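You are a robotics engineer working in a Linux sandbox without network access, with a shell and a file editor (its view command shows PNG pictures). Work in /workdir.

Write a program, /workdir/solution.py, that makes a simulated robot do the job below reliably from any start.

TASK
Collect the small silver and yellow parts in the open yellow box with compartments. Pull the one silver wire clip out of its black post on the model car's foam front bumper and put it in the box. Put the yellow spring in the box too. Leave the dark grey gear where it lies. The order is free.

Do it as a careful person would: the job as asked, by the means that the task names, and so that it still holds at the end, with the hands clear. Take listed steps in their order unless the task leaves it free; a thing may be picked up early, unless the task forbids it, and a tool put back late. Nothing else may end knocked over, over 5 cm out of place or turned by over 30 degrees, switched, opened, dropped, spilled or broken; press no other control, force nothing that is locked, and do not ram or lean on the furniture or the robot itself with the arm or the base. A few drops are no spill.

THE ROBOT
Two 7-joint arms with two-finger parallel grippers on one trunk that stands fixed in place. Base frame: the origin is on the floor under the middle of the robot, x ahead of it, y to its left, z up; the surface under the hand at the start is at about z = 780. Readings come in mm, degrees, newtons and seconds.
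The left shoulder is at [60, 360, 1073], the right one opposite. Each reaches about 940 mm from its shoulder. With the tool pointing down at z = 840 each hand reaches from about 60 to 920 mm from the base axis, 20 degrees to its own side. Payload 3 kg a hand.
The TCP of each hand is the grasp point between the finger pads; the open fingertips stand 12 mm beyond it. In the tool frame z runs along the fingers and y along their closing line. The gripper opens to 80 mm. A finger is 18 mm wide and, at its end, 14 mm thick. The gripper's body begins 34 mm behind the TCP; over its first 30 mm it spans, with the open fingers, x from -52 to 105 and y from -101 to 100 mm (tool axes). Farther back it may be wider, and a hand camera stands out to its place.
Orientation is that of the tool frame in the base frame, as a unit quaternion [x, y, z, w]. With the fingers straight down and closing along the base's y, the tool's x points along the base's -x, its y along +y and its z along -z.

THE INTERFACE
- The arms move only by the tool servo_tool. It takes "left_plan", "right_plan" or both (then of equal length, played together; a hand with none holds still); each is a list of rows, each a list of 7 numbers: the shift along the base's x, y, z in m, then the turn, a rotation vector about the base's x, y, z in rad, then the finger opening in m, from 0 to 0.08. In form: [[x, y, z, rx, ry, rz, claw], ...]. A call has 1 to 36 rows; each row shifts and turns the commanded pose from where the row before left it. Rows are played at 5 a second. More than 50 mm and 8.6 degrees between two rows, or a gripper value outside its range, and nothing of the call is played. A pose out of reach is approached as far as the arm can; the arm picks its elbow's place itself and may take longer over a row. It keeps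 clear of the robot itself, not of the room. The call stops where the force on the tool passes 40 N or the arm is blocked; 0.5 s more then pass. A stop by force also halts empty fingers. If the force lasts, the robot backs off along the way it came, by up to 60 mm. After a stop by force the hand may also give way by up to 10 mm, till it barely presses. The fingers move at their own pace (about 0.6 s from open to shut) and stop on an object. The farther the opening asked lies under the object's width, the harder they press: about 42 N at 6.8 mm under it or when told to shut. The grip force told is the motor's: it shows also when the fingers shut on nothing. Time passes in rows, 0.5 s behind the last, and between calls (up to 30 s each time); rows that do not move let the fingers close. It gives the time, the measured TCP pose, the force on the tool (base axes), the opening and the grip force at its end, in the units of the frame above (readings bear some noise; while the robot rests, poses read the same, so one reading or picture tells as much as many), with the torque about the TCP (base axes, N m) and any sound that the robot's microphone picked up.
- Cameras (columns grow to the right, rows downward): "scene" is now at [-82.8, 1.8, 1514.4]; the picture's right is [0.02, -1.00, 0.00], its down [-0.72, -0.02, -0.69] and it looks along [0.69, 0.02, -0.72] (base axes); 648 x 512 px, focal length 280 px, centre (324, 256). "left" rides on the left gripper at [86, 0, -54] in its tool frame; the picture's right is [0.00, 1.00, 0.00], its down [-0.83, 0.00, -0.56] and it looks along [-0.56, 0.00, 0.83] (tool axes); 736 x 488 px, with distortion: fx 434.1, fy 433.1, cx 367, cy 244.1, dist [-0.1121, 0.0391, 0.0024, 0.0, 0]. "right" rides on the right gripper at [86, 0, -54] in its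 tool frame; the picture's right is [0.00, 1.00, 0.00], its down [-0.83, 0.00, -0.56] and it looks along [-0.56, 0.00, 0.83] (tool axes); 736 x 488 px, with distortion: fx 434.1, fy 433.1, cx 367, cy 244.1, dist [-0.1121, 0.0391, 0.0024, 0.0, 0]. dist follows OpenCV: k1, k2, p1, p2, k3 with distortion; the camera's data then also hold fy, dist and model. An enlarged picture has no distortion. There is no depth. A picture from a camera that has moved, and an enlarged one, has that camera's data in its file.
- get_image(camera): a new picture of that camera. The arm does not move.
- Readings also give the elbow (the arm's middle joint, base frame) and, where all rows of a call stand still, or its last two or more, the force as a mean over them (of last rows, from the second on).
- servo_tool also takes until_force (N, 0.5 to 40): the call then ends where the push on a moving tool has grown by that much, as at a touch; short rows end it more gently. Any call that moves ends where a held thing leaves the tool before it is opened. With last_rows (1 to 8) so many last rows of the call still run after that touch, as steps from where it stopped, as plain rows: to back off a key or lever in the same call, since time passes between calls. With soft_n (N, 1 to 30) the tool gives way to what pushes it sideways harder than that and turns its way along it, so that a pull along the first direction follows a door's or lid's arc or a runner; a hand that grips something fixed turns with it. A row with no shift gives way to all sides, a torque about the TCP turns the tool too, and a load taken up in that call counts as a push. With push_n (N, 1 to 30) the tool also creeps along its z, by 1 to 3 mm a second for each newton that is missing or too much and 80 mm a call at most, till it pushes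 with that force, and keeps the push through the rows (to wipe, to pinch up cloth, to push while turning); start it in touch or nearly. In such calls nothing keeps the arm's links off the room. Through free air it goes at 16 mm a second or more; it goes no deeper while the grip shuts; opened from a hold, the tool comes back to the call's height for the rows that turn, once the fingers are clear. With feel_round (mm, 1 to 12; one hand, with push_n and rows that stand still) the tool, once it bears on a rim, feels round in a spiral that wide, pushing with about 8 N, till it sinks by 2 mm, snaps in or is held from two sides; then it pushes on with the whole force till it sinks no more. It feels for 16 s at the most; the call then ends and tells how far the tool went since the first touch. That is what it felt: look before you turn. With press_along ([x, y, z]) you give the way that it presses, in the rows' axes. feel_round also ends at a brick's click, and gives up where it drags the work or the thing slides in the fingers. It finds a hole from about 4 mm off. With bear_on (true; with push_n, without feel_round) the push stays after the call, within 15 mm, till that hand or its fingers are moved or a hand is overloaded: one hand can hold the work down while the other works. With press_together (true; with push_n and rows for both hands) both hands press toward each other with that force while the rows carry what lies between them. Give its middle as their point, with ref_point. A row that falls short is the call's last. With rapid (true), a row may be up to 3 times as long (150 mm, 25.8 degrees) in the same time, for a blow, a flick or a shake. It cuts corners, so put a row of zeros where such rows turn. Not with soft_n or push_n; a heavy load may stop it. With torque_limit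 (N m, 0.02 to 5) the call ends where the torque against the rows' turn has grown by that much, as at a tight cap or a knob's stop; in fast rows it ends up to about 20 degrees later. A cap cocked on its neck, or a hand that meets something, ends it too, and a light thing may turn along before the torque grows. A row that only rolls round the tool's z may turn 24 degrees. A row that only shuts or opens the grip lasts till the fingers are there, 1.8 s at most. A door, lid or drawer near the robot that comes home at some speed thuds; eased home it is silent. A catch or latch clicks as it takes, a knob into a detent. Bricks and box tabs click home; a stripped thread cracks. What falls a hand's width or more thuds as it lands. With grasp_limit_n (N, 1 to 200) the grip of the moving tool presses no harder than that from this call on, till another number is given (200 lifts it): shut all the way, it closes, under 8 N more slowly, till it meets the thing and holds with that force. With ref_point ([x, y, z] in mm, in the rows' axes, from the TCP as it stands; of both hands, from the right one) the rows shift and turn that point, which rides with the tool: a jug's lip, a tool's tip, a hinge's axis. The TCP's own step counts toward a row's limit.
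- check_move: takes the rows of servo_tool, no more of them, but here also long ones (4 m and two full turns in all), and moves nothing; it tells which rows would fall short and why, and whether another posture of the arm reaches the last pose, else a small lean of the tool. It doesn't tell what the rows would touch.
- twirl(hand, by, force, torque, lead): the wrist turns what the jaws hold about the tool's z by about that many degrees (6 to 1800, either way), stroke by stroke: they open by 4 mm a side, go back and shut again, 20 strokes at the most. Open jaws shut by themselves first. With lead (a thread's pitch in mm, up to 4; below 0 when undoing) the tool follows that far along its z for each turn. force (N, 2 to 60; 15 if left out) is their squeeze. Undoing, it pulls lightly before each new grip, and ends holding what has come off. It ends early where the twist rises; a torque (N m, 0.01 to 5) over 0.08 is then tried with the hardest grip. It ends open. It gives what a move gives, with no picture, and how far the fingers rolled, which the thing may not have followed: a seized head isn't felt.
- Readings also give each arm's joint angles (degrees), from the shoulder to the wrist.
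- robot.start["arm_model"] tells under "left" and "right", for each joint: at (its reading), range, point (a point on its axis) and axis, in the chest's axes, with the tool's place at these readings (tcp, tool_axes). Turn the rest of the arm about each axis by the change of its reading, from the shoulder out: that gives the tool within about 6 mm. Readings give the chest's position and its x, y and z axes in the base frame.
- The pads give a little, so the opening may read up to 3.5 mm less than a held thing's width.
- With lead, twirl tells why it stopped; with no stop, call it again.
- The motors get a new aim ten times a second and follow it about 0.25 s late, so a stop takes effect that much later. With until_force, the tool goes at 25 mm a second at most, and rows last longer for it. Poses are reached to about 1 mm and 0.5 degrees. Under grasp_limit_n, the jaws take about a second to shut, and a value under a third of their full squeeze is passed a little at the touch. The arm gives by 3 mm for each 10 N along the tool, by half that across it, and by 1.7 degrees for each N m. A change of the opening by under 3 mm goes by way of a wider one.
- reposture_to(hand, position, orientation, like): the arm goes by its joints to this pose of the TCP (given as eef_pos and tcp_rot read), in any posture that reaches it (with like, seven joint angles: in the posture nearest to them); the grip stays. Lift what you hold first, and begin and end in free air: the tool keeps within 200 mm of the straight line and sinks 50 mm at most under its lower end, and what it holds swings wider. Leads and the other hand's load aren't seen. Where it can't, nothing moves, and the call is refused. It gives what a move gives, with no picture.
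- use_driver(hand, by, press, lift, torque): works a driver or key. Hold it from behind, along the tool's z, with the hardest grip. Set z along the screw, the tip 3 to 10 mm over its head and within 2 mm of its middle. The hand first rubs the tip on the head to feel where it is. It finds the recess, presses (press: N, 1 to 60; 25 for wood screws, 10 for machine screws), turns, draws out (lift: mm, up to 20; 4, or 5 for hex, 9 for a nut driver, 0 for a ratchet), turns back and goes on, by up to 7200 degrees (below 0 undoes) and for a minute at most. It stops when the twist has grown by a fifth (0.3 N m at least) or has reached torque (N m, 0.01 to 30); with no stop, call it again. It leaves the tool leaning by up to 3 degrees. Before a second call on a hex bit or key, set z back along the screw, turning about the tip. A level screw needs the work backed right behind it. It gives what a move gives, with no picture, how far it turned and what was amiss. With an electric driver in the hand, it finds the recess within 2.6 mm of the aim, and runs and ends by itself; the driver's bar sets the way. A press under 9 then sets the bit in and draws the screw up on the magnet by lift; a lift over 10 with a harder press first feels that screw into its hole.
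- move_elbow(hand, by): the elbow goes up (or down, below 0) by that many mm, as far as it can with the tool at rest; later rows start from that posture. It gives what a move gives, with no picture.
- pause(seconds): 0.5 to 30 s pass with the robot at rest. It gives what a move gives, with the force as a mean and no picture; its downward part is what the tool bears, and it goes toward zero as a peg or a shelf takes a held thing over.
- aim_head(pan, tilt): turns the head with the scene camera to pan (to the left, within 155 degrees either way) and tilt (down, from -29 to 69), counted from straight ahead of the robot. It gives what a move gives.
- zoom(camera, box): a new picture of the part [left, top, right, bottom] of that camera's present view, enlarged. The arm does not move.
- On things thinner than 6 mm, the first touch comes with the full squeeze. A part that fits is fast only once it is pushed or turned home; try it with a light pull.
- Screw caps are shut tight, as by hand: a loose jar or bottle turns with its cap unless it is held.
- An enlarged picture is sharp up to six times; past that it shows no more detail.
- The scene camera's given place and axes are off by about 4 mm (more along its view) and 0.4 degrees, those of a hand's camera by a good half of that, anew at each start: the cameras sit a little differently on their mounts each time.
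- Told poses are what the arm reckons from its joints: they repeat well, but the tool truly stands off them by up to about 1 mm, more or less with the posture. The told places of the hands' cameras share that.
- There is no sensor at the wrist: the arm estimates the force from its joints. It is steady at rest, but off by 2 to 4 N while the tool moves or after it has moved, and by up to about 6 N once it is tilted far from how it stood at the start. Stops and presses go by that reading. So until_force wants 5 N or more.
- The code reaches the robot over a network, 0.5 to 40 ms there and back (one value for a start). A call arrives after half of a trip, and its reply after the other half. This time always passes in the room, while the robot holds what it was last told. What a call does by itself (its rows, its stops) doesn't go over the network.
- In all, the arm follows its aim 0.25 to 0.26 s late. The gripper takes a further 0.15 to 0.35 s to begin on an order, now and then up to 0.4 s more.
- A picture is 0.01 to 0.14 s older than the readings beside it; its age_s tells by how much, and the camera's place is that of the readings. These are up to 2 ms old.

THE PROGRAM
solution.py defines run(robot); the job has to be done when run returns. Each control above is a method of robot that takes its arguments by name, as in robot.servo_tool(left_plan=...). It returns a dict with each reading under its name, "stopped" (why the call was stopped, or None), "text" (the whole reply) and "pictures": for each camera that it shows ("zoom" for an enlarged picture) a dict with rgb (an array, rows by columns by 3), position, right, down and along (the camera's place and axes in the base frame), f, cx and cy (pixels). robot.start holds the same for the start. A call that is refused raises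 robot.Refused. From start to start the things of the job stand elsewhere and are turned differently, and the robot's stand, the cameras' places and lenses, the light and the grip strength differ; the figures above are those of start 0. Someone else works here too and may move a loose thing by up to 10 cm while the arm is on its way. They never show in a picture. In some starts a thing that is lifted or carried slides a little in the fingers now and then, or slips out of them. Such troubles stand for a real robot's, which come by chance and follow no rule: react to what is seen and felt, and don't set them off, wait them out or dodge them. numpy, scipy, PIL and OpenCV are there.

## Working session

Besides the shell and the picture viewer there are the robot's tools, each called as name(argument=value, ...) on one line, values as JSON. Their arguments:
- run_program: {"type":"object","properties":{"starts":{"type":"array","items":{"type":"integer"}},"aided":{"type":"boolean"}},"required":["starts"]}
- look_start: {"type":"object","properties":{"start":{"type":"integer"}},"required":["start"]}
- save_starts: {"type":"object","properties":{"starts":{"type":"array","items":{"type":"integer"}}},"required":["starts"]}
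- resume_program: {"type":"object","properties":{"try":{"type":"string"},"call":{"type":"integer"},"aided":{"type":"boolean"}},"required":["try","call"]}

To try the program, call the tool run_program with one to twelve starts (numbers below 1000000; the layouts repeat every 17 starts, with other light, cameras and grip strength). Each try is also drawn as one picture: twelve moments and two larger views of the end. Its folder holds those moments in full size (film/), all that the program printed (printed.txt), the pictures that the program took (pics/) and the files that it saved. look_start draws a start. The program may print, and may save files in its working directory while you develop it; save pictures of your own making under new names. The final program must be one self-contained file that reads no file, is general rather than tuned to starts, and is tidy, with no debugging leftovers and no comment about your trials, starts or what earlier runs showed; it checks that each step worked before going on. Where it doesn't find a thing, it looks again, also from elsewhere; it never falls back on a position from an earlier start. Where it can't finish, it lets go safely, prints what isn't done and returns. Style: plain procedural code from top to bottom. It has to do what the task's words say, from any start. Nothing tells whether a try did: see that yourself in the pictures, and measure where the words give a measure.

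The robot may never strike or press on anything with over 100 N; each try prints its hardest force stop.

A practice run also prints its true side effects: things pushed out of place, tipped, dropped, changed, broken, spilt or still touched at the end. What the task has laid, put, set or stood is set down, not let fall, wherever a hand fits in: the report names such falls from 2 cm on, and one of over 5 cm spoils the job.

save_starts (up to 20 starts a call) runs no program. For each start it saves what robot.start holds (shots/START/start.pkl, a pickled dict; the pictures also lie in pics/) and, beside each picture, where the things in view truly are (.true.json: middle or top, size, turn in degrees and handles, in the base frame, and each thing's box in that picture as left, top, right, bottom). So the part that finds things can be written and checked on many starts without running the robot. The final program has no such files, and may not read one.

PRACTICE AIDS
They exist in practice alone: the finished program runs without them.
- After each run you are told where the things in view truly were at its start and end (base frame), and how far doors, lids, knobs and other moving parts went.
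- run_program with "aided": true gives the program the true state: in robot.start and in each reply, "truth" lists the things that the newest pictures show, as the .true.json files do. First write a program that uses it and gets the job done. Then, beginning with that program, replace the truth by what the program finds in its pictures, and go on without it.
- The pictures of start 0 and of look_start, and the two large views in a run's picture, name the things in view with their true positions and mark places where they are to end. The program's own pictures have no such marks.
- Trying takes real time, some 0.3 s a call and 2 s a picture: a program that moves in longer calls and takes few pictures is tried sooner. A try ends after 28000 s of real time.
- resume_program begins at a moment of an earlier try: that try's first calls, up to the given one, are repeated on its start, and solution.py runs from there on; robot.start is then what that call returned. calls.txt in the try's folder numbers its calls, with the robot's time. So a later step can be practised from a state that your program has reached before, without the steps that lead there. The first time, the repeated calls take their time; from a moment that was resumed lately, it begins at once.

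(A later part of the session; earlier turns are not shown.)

View /workdir/runs/065_start94/film.png

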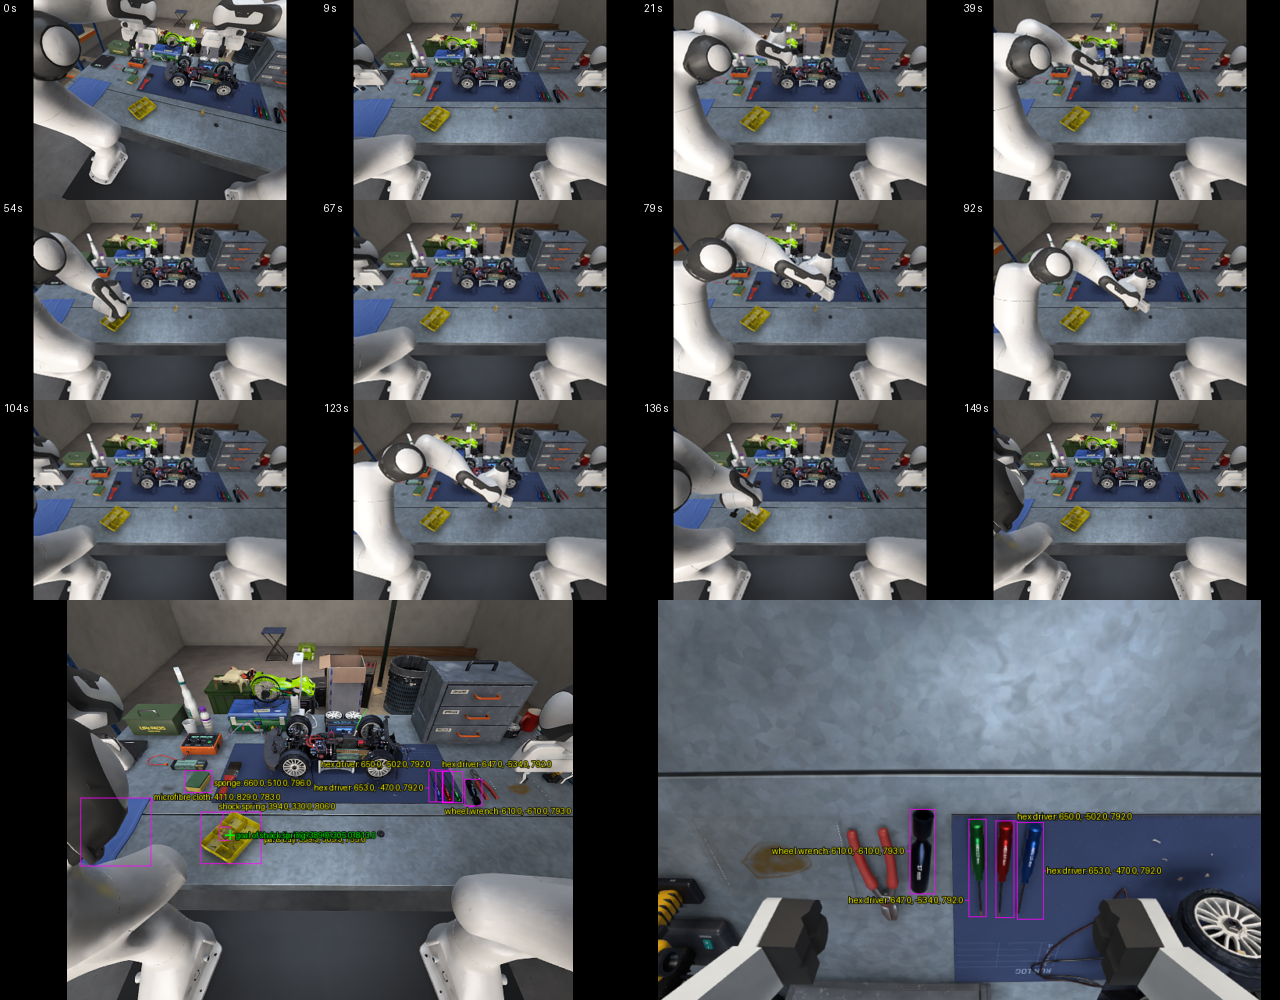

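```bash
cd /workdir && md5sum solution.py final_v10.py && python3 -m py_compile solution.py && wc -l solution.py && ls runs | tail -3 && ls runs/065 && ls runs/065/* | head -60
```

```text
4defa0448207b5321e582742b9ca4238  solution.py
4defa0448207b5321e582742b9ca4238  final_v10.py
1311 solution.py
065_start97
065_start98
065_start99ls: cannot access 'runs/065': No such file or directory
```

```bash
cd /workdir && ls runs | grep ^065 ; ls runs/065_start99 runs/065_start99/film; ls runs/065_start99/pics | wc -l; for s in 89 90 91 92 93 94 95 96 97 98 99 100; do echo "== $s: calls $(wc -l < runs/065_start$s/calls.txt), printed: $(wc -c < runs/065_start$s/printed.txt)"; done; cat mont.py
```

```text
065_start100
065_start89
065_start90
065_start91
065_start92
065_start93
065_start94
065_start95
065_start96
065_start97
065_start98
065_start99
runs/065_start99:
calls.txt
film
film.png
pics
printed.txt
solution.py

runs/065_start99/film:
00_0s.png
01_15s.png
02_38s.png
03_54s.png
04_78s.png
05_95s.png
06_123s.png
07_149s.png
08_188s.png
09_228s.png
10_286s.png
11_331s.png
102
== 89: calls 85, printed: 0
== 90: calls 85, printed: 0
== 91: calls 143, printed: 0
== 92: calls 84, printed: 0
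== 93: calls 110, printed: 0
== 94: calls 112, printed: 0
== 95: calls 84, printed: 0
== 96: calls 85, printed: 0
== 97: calls 161, printed: 0
== 98: calls 85, printed: 0
== 99: calls 238, printed: 0
== 100: calls 84, printed: 0
import sys,cv2,numpy as np,os
out=sys.argv[1]; cols=int(sys.argv[2]); sc=float(sys.argv[3]); fs=sys.argv[4:]
ims=[]
for f in fs:
    im=cv2.imread(f); 
    h,w=im.shape[:2]; k=min(736*sc/w,488*sc/h)
    im=cv2.resize(im,(int(w*k),int(h*k)),interpolation=cv2.INTER_AREA if k<1 else cv2.INTER_CUBIC)
    c=np.zeros((int(488*sc)+1,int(736*sc)+1,3),np.uint8); c[:im.shape[0],:im.shape[1]]=im
    lab='/'.join(f.split('/')[-3::2]) if f.count('/')>=2 else f
    cv2.putText(c,lab,(3,14),0,0.45,(0,255,255),1); ims.append(c)
while len(ims)%cols: ims.append(ims[0]*0)
cv2.imwrite(out,np.vstack([np.hstack(ims[i:i+cols]) for i in range(0,len(ims),cols)]))
```

```bash
cd /workdir && cut -c1-170 runs/065_start99/calls.txt | head -220
```

```text
1 3.3 s servo_tool
2 7.8 s servo_tool
3 8.9 s aim_head
4 8.9 s get_image
5 9.0 s zoom
6 9.5 s zoom
7 9.6 s check_move
8 13.6 s servo_tool
9 14.6 s pause
10 14.6 s zoom
11 17.6 s servo_tool
12 18.6 s pause
13 18.7 s zoom
14 20.8 s servo_tool
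15 22.7 s servo_tool
16 23.7 s pause
17 23.8 s zoom
18 25.1 s servo_tool
19 26.1 s pause
20 26.2 s zoom
21 27.3 s servo_tool
22 28.3 s pause
23 28.4 s zoom
24 30.1 s servo_tool
25 32.0 s servo_tool
26 34.8 s servo_tool
27 36.3 s servo_tool
28 37.8 s servo_tool
29 39.4 s servo_tool
30 40.9 s servo_tool
31 43.2 s servo_tool
32 45.0 s servo_tool
33 45.2 s check_move
34 47.4 s servo_tool
35 48.9 s servo_tool
36 50.8 s servo_tool
37 50.9 s check_move
38 53.0 s servo_tool
39 54.0 s pause
40 54.1 s zoom
41 56.2 s pause
42 56.2 s zoom
43 57.3 s pause
44 57.3 s zoom
45 58.4 s pause
46 58.4 s zoom
47 58.5 s check_move
48 59.4 s servo_tool
49 60.5 s pause
50 60.5 s zoom
51 62.8 s pause
52 62.8 s zoom
53 63.9 s pause
54 63.9 s zoom
55 65.0 s pause
56 65.0 s zoom
57 65.1 s check_move
58 66.8 s servo_tool
59 67.8 s pause
60 67.9 s zoom
61 70.0 s pause
62 70.0 s zoom
63 70.1 s check_move
64 70.8 s servo_tool
65 71.8 s pause
66 71.9 s zoom
67 72.2 s check_move
68 74.1 s servo_tool
69 77.6 s servo_tool
70 78.6 s servo_tool
71 81.5 s servo_tool
72 83.5 s servo_tool
73 87.9 s servo_tool
74 88.6 s servo_tool
75 90.1 s servo_tool
76 93.2 s servo_tool
77 95.2 s servo_tool
78 97.5 s servo_tool
79 97.5 s check_move
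80 101.3 s servo_tool
81 102.3 s pause
82 102.3 s zoom
83 104.6 s pause
84 104.6 s zoom
85 104.7 s check_move
86 105.7 s servo_tool
87 106.7 s pause
88 106.7 s zoom
89 107.0 s check_move
90 108.9 s servo_tool
91 112.8 s servo_tool
92 113.8 s servo_tool
93 116.7 s servo_tool
94 118.5 s servo_tool
95 122.7 s servo_tool
96 123.4 s servo_tool
97 124.5 s servo_tool
98 128.0 s servo_tool
99 129.9 s servo_tool
100 132.2 s servo_tool
101 132.3 s check_move
102 136.4 s servo_tool
103 137.4 s pause
104 137.5 s zoom
105 139.5 s pause
106 139.6 s zoom
107 139.7 s check_move
108 140.6 s servo_tool
109 141.6 s pause
110 141.7 s zoom
111 142.0 s check_move
112 143.9 s servo_tool
113 148.8 s servo_tool
114 149.8 s servo_tool
115 152.7 s servo_tool
116 154.8 s servo_tool
117 159.4 s servo_tool
118 160.1 s servo_tool
119 163.8 s servo_tool
120 164.9 s servo_tool
121 166.9 s servo_tool
122 169.2 s servo_tool
123 169.2 s check_move
124 174.0 s servo_tool
125 175.0 s pause
126 175.0 s zoom
127 177.1 s pause
128 177.1 s zoom
129 177.2 s check_move
130 178.2 s servo_tool
131 179.2 s pause
132 179.2 s zoom
133 179.5 s check_move
134 181.2 s servo_tool
135 185.5 s servo_tool
136 186.6 s pause
137 186.6 s zoom
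138 188.0 s pause
139 188.0 s zoom
140 188.3 s check_move
141 189.8 s servo_tool
142 190.8 s servo_tool
143 191.5 s servo_tool
144 192.5 s pause
145 192.6 s zoom
146 193.8 s pause
147 193.8 s zoom
148 194.0 s check_move
149 196.9 s servo_tool
150 197.8 s servo_tool
151 200.7 s servo_tool
152 202.4 s servo_tool
153 205.3 s servo_tool
154 207.3 s servo_tool
155 208.3 s pause
156 208.3 s zoom
157 208.7 s check_move
158 212.4 s servo_tool
159 213.5 s pause
160 213.5 s zoom
161 214.9 s servo_tool
162 217.4 s servo_tool
163 219.2 s servo_tool
164 221.3 s servo_tool
165 221.3 s check_move
166 227.9 s servo_tool
167 228.9 s pause
168 228.9 s zoom
169 231.4 s pause
170 231.5 s zoom
171 235.5 s servo_tool
172 235.5 s zoom
173 235.9 s zoom
174 236.0 s check_move
175 240.2 s servo_tool
176 241.2 s pause
177 241.2 s zoom
178 241.4 s check_move
179 243.5 s servo_tool
180 245.2 s servo_tool
181 246.3 s pause
182 246.3 s zoom
183 246.5 s check_move
184 248.1 s servo_tool
185 249.0 s servo_tool
186 249.7 s servo_tool
187 250.8 s pause
188 250.8 s zoom
189 251.0 s check_move
190 252.9 s servo_tool
191 253.9 s servo_tool
192 255.4 s servo_tool
193 256.7 s servo_tool
194 259.3 s servo_tool
195 261.5 s servo_tool
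196 263.0 s servo_tool
197 264.9 s servo_tool
198 266.3 s servo_tool
199 270.0 s servo_tool
200 270.0 s zoom
201 270.4 s zoom
202 270.6 s check_move
203 274.9 s servo_tool
204 275.9 s pause
205 275.9 s zoom
206 276.1 s check_move
207 278.0 s servo_tool
208 285.8 s servo_tool
209 286.8 s pause
210 286.8 s zoom
211 287.1 s check_move
212 288.6 s servo_tool
213 289.6 s servo_tool
214 290.3 s servo_tool
215 291.3 s pause
216 291.3 s zoom
217 291.6 s check_move
218 293.5 s servo_tool
219 294.4 s servo_tool
220 297.0 s servo_tool
```

View /workdir/runs/065_start99/film.png

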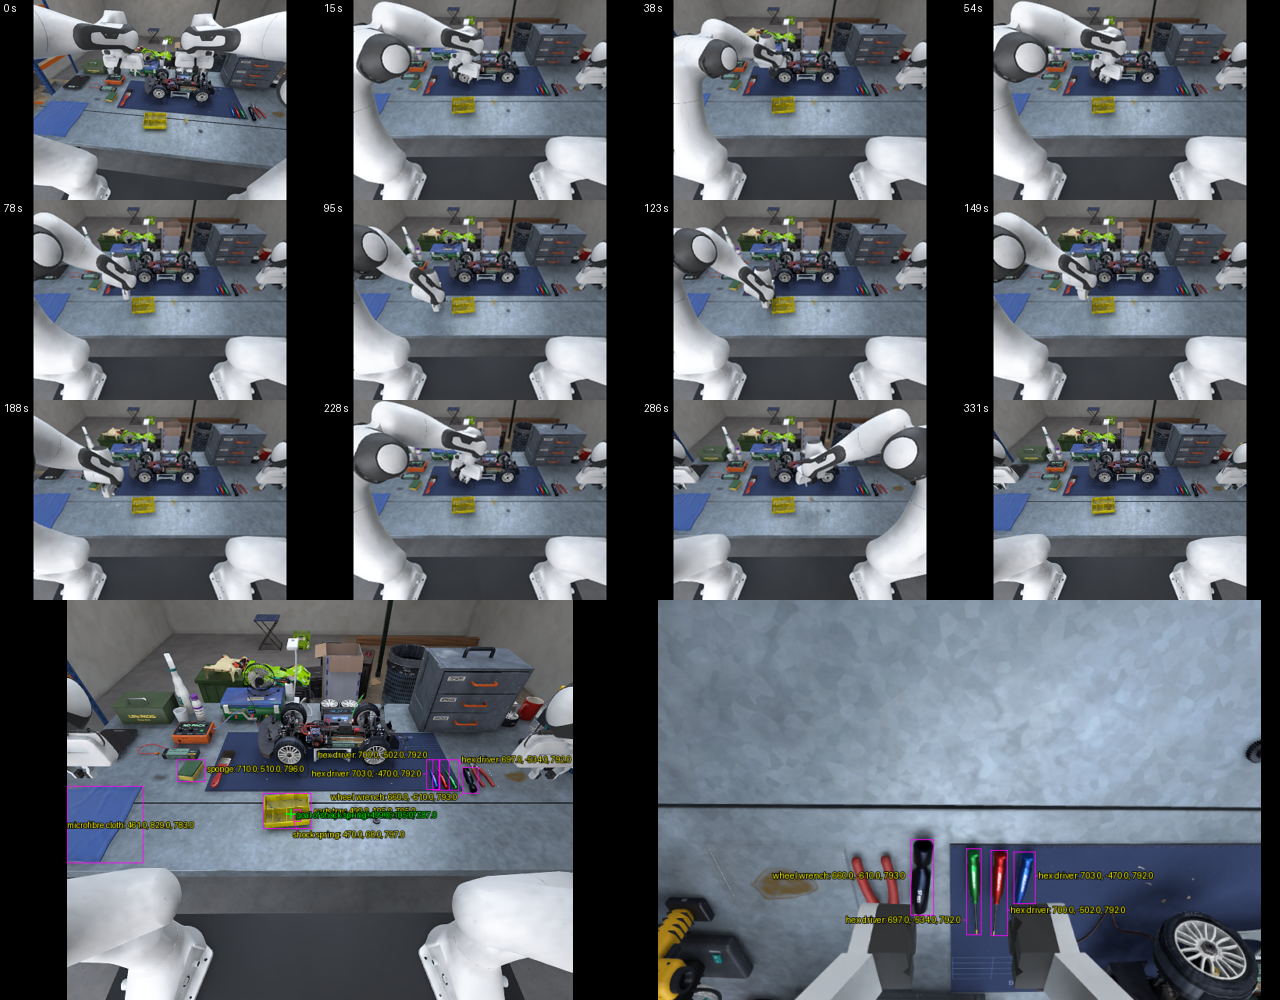

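```bash
cd /workdir && ls runs/065_start99/pics | grep png | tr '\n' ' '; echo; ls runs/065_start93/pics | grep png | tr '\n' ' '; echo; ls runs/065_start94/pics | grep png | tr '\n' ' '
```

```text
000_left.png 000_right.png 000_scene.png 005_scene.png 006_zoom.png 007_zoom.png 012_zoom.png 015_zoom.png 020_zoom.png 024_zoom.png 027_zoom.png 049_zoom.png 051_zoom.png 053_zoom.png 055_zoom.png 060_zoom.png 062_zoom.png 064_zoom.png 067_zoom.png 071_zoom.png 073_zoom.png 078_zoom.png 099_zoom.png 101_zoom.png 106_zoom.png 126_zoom.png 128_zoom.png 132_zoom.png 151_zoom.png 153_zoom.png 158_zoom.png 163_zoom.png 166_zoom.png 172_zoom.png 174_zoom.png 184_zoom.png 189_zoom.png 198_zoom.png 200_zoom.png 202_zoom.png 203_zoom.png 208_zoom.png 213_zoom.png 219_zoom.png 233_zoom.png 234_zoom.png 238_zoom.png 244_zoom.png 250_zoom.png 263_zoom.png 273_zoom.png 
000_left.png 000_right.png 000_scene.png 005_scene.png 006_zoom.png 007_zoom.png 012_zoom.png 015_zoom.png 020_zoom.png 024_zoom.png 027_zoom.png 049_zoom.png 051_zoom.png 054_zoom.png 055_zoom.png 060_zoom.png 065_zoom.png 072_zoom.png 090_zoom.png 091_zoom.png 096_zoom.png 101_zoom.png 108_zoom.png 121_zoom.png 130_zoom.png 
000_left.png 000_right.png 000_scene.png 005_scene.png 006_zoom.png 007_zoom.png 011_zoom.png 015_zoom.png 020_zoom.png 023_zoom.png 027_zoom.png 043_zoom.png 053_zoom.png 055_zoom.png 058_zoom.png 059_zoom.png 064_zoom.png 070_zoom.png 076_zoom.png 092_zoom.png 093_zoom.png 098_zoom.png 104_zoom.png 110_zoom.png 124_zoom.png 133_zoom.png 
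```

```bash
cd /workdir && P=runs/065_start99/pics; python3 mont.py /tmp/m99.png 4 0.55 $P/198_zoom.png $P/200_zoom.png $P/202_zoom.png $P/203_zoom.png $P/208_zoom.png $P/213_zoom.png $P/219_zoom.png $P/233_zoom.png $P/234_zoom.png $P/238_zoom.png $P/244_zoom.png $P/250_zoom.png $P/263_zoom.png $P/273_zoom.png
P=runs/065_start93/pics; python3 mont.py /tmp/m93.png 4 0.55 $P/027_zoom.png $P/049_zoom.png $P/051_zoom.png $P/054_zoom.png $P/060_zoom.png $P/065_zoom.png $P/072_zoom.png $P/090_zoom.png $P/091_zoom.png $P/096_zoom.png $P/101_zoom.png $P/108_zoom.png $P/121_zoom.png $P/130_zoom.png
P=runs/065_start94/pics; python3 mont.py /tmp/m94.png 4 0.55 $P/027_zoom.png $P/043_zoom.png $P/053_zoom.png $P/055_zoom.png $P/058_zoom.png $P/064_zoom.png $P/070_zoom.png $P/076_zoom.png $P/092_zoom.png $P/093_zoom.png $P/098_zoom.png $P/104_zoom.png $P/110_zoom.png $P/124_zoom.png $P/133_zoom.png
tail -20 runs/065_start99/calls.txt
```

```text
219 294.4 s servo_tool
220 297.0 s servo_tool
221 298.5 s servo_tool
222 300.8 s servo_tool
223 302.6 s servo_tool
224 303.1 s check_move
225 310.8 s servo_tool
226 312.3 s servo_tool
227 313.4 s pause
228 313.4 s zoom
229 314.6 s servo_tool
230 316.9 s servo_tool
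231 319.1 s servo_tool
232 321.1 s servo_tool
233 321.1 s check_move
234 321.8 s servo_tool
235 324.4 s servo_tool
236 325.4 s pause
237 325.4 s zoom
238 331.4 s servo_tool
```

View /tmp/m99.png

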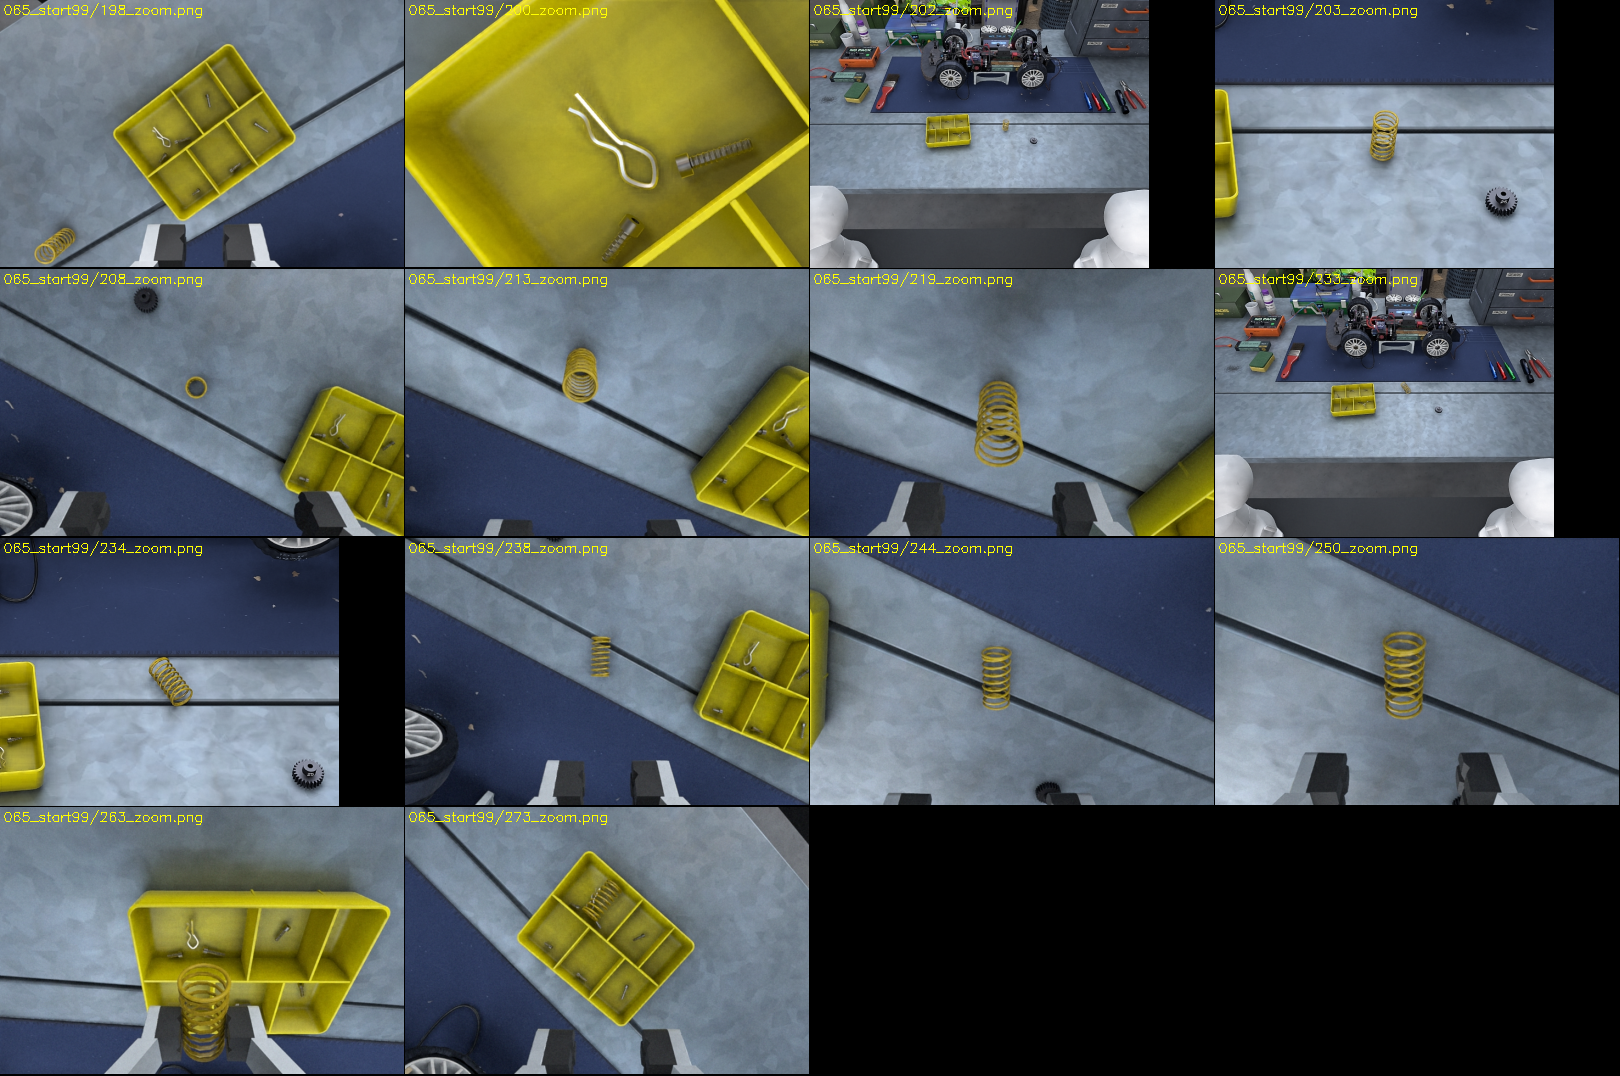

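View /tmp/m93.png

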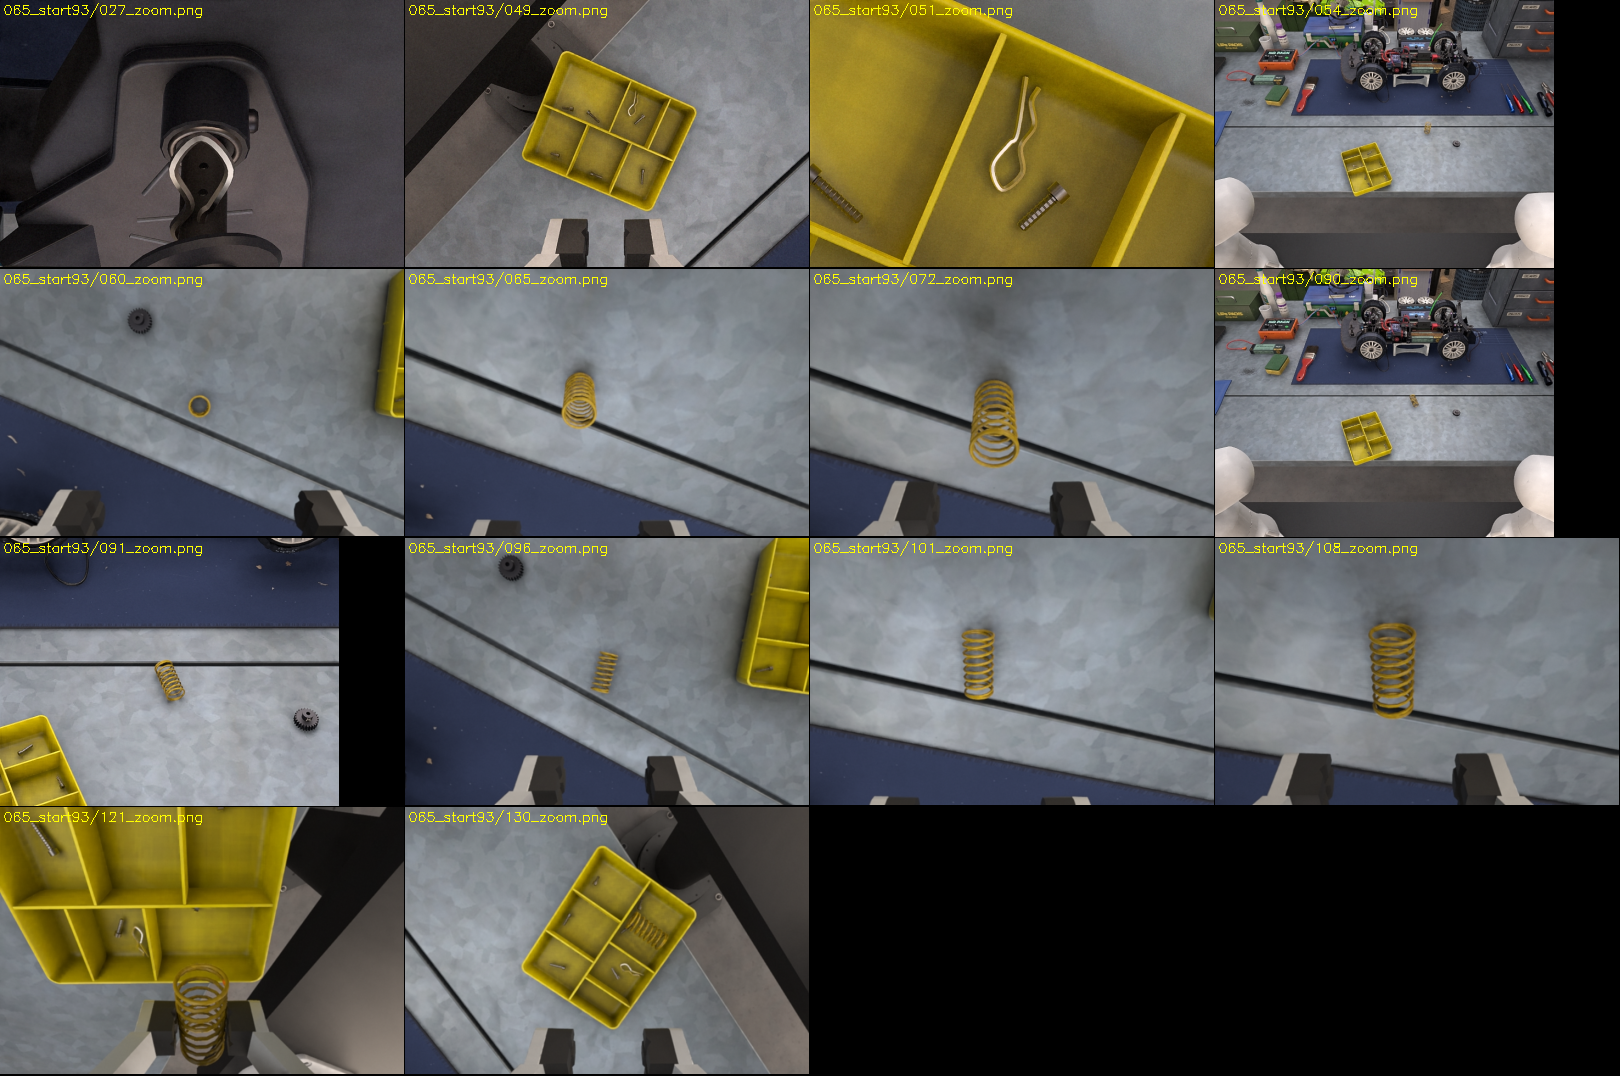

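View /tmp/m94.png

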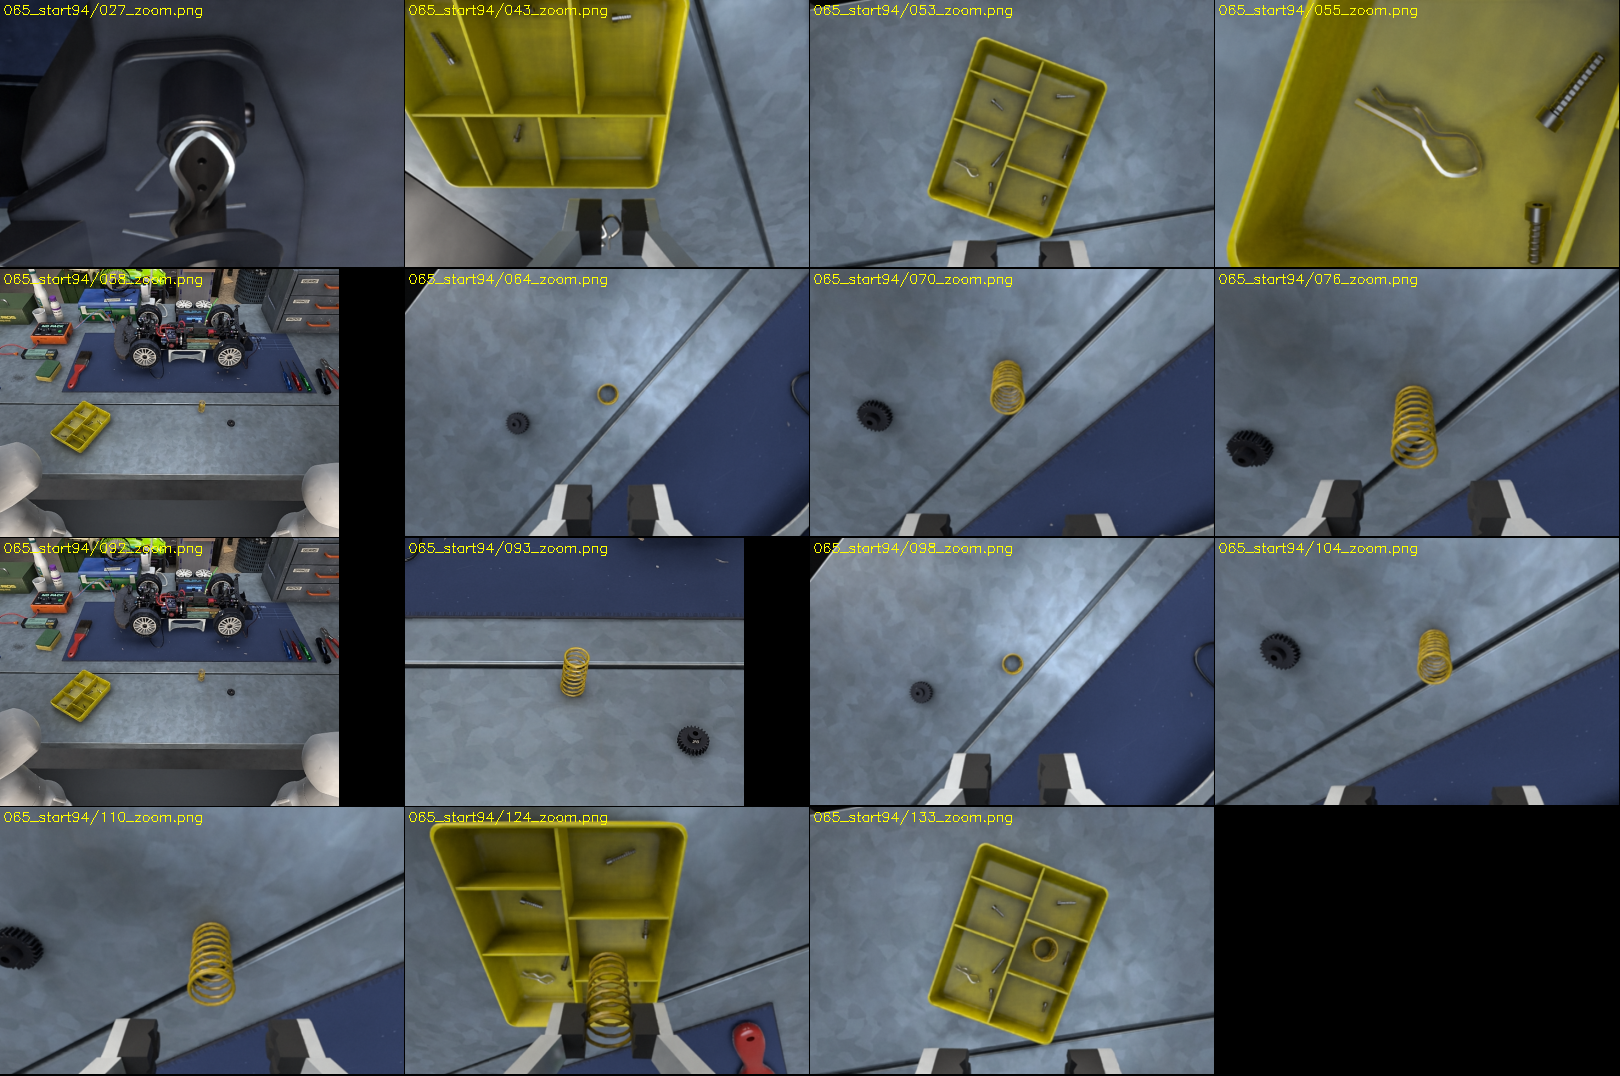

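```bash
cd /workdir && for d in runs/065_start*; do cmp -s $d/solution.py solution.py && echo -n "same " || echo -n "DIFF($d) "; done; echo; grep -nE "open\(|pickle|truth|imwrite|np\.load" solution.py | head; grep -nE "^(import|from) " solution.py
```

```text
same same same same same same same same same same same same 
5:from itertools import product
7:import cv2
8:import numpy as np
9:from scipy import ndimage, optimize
10:from scipy.spatial.transform import Rotation
```

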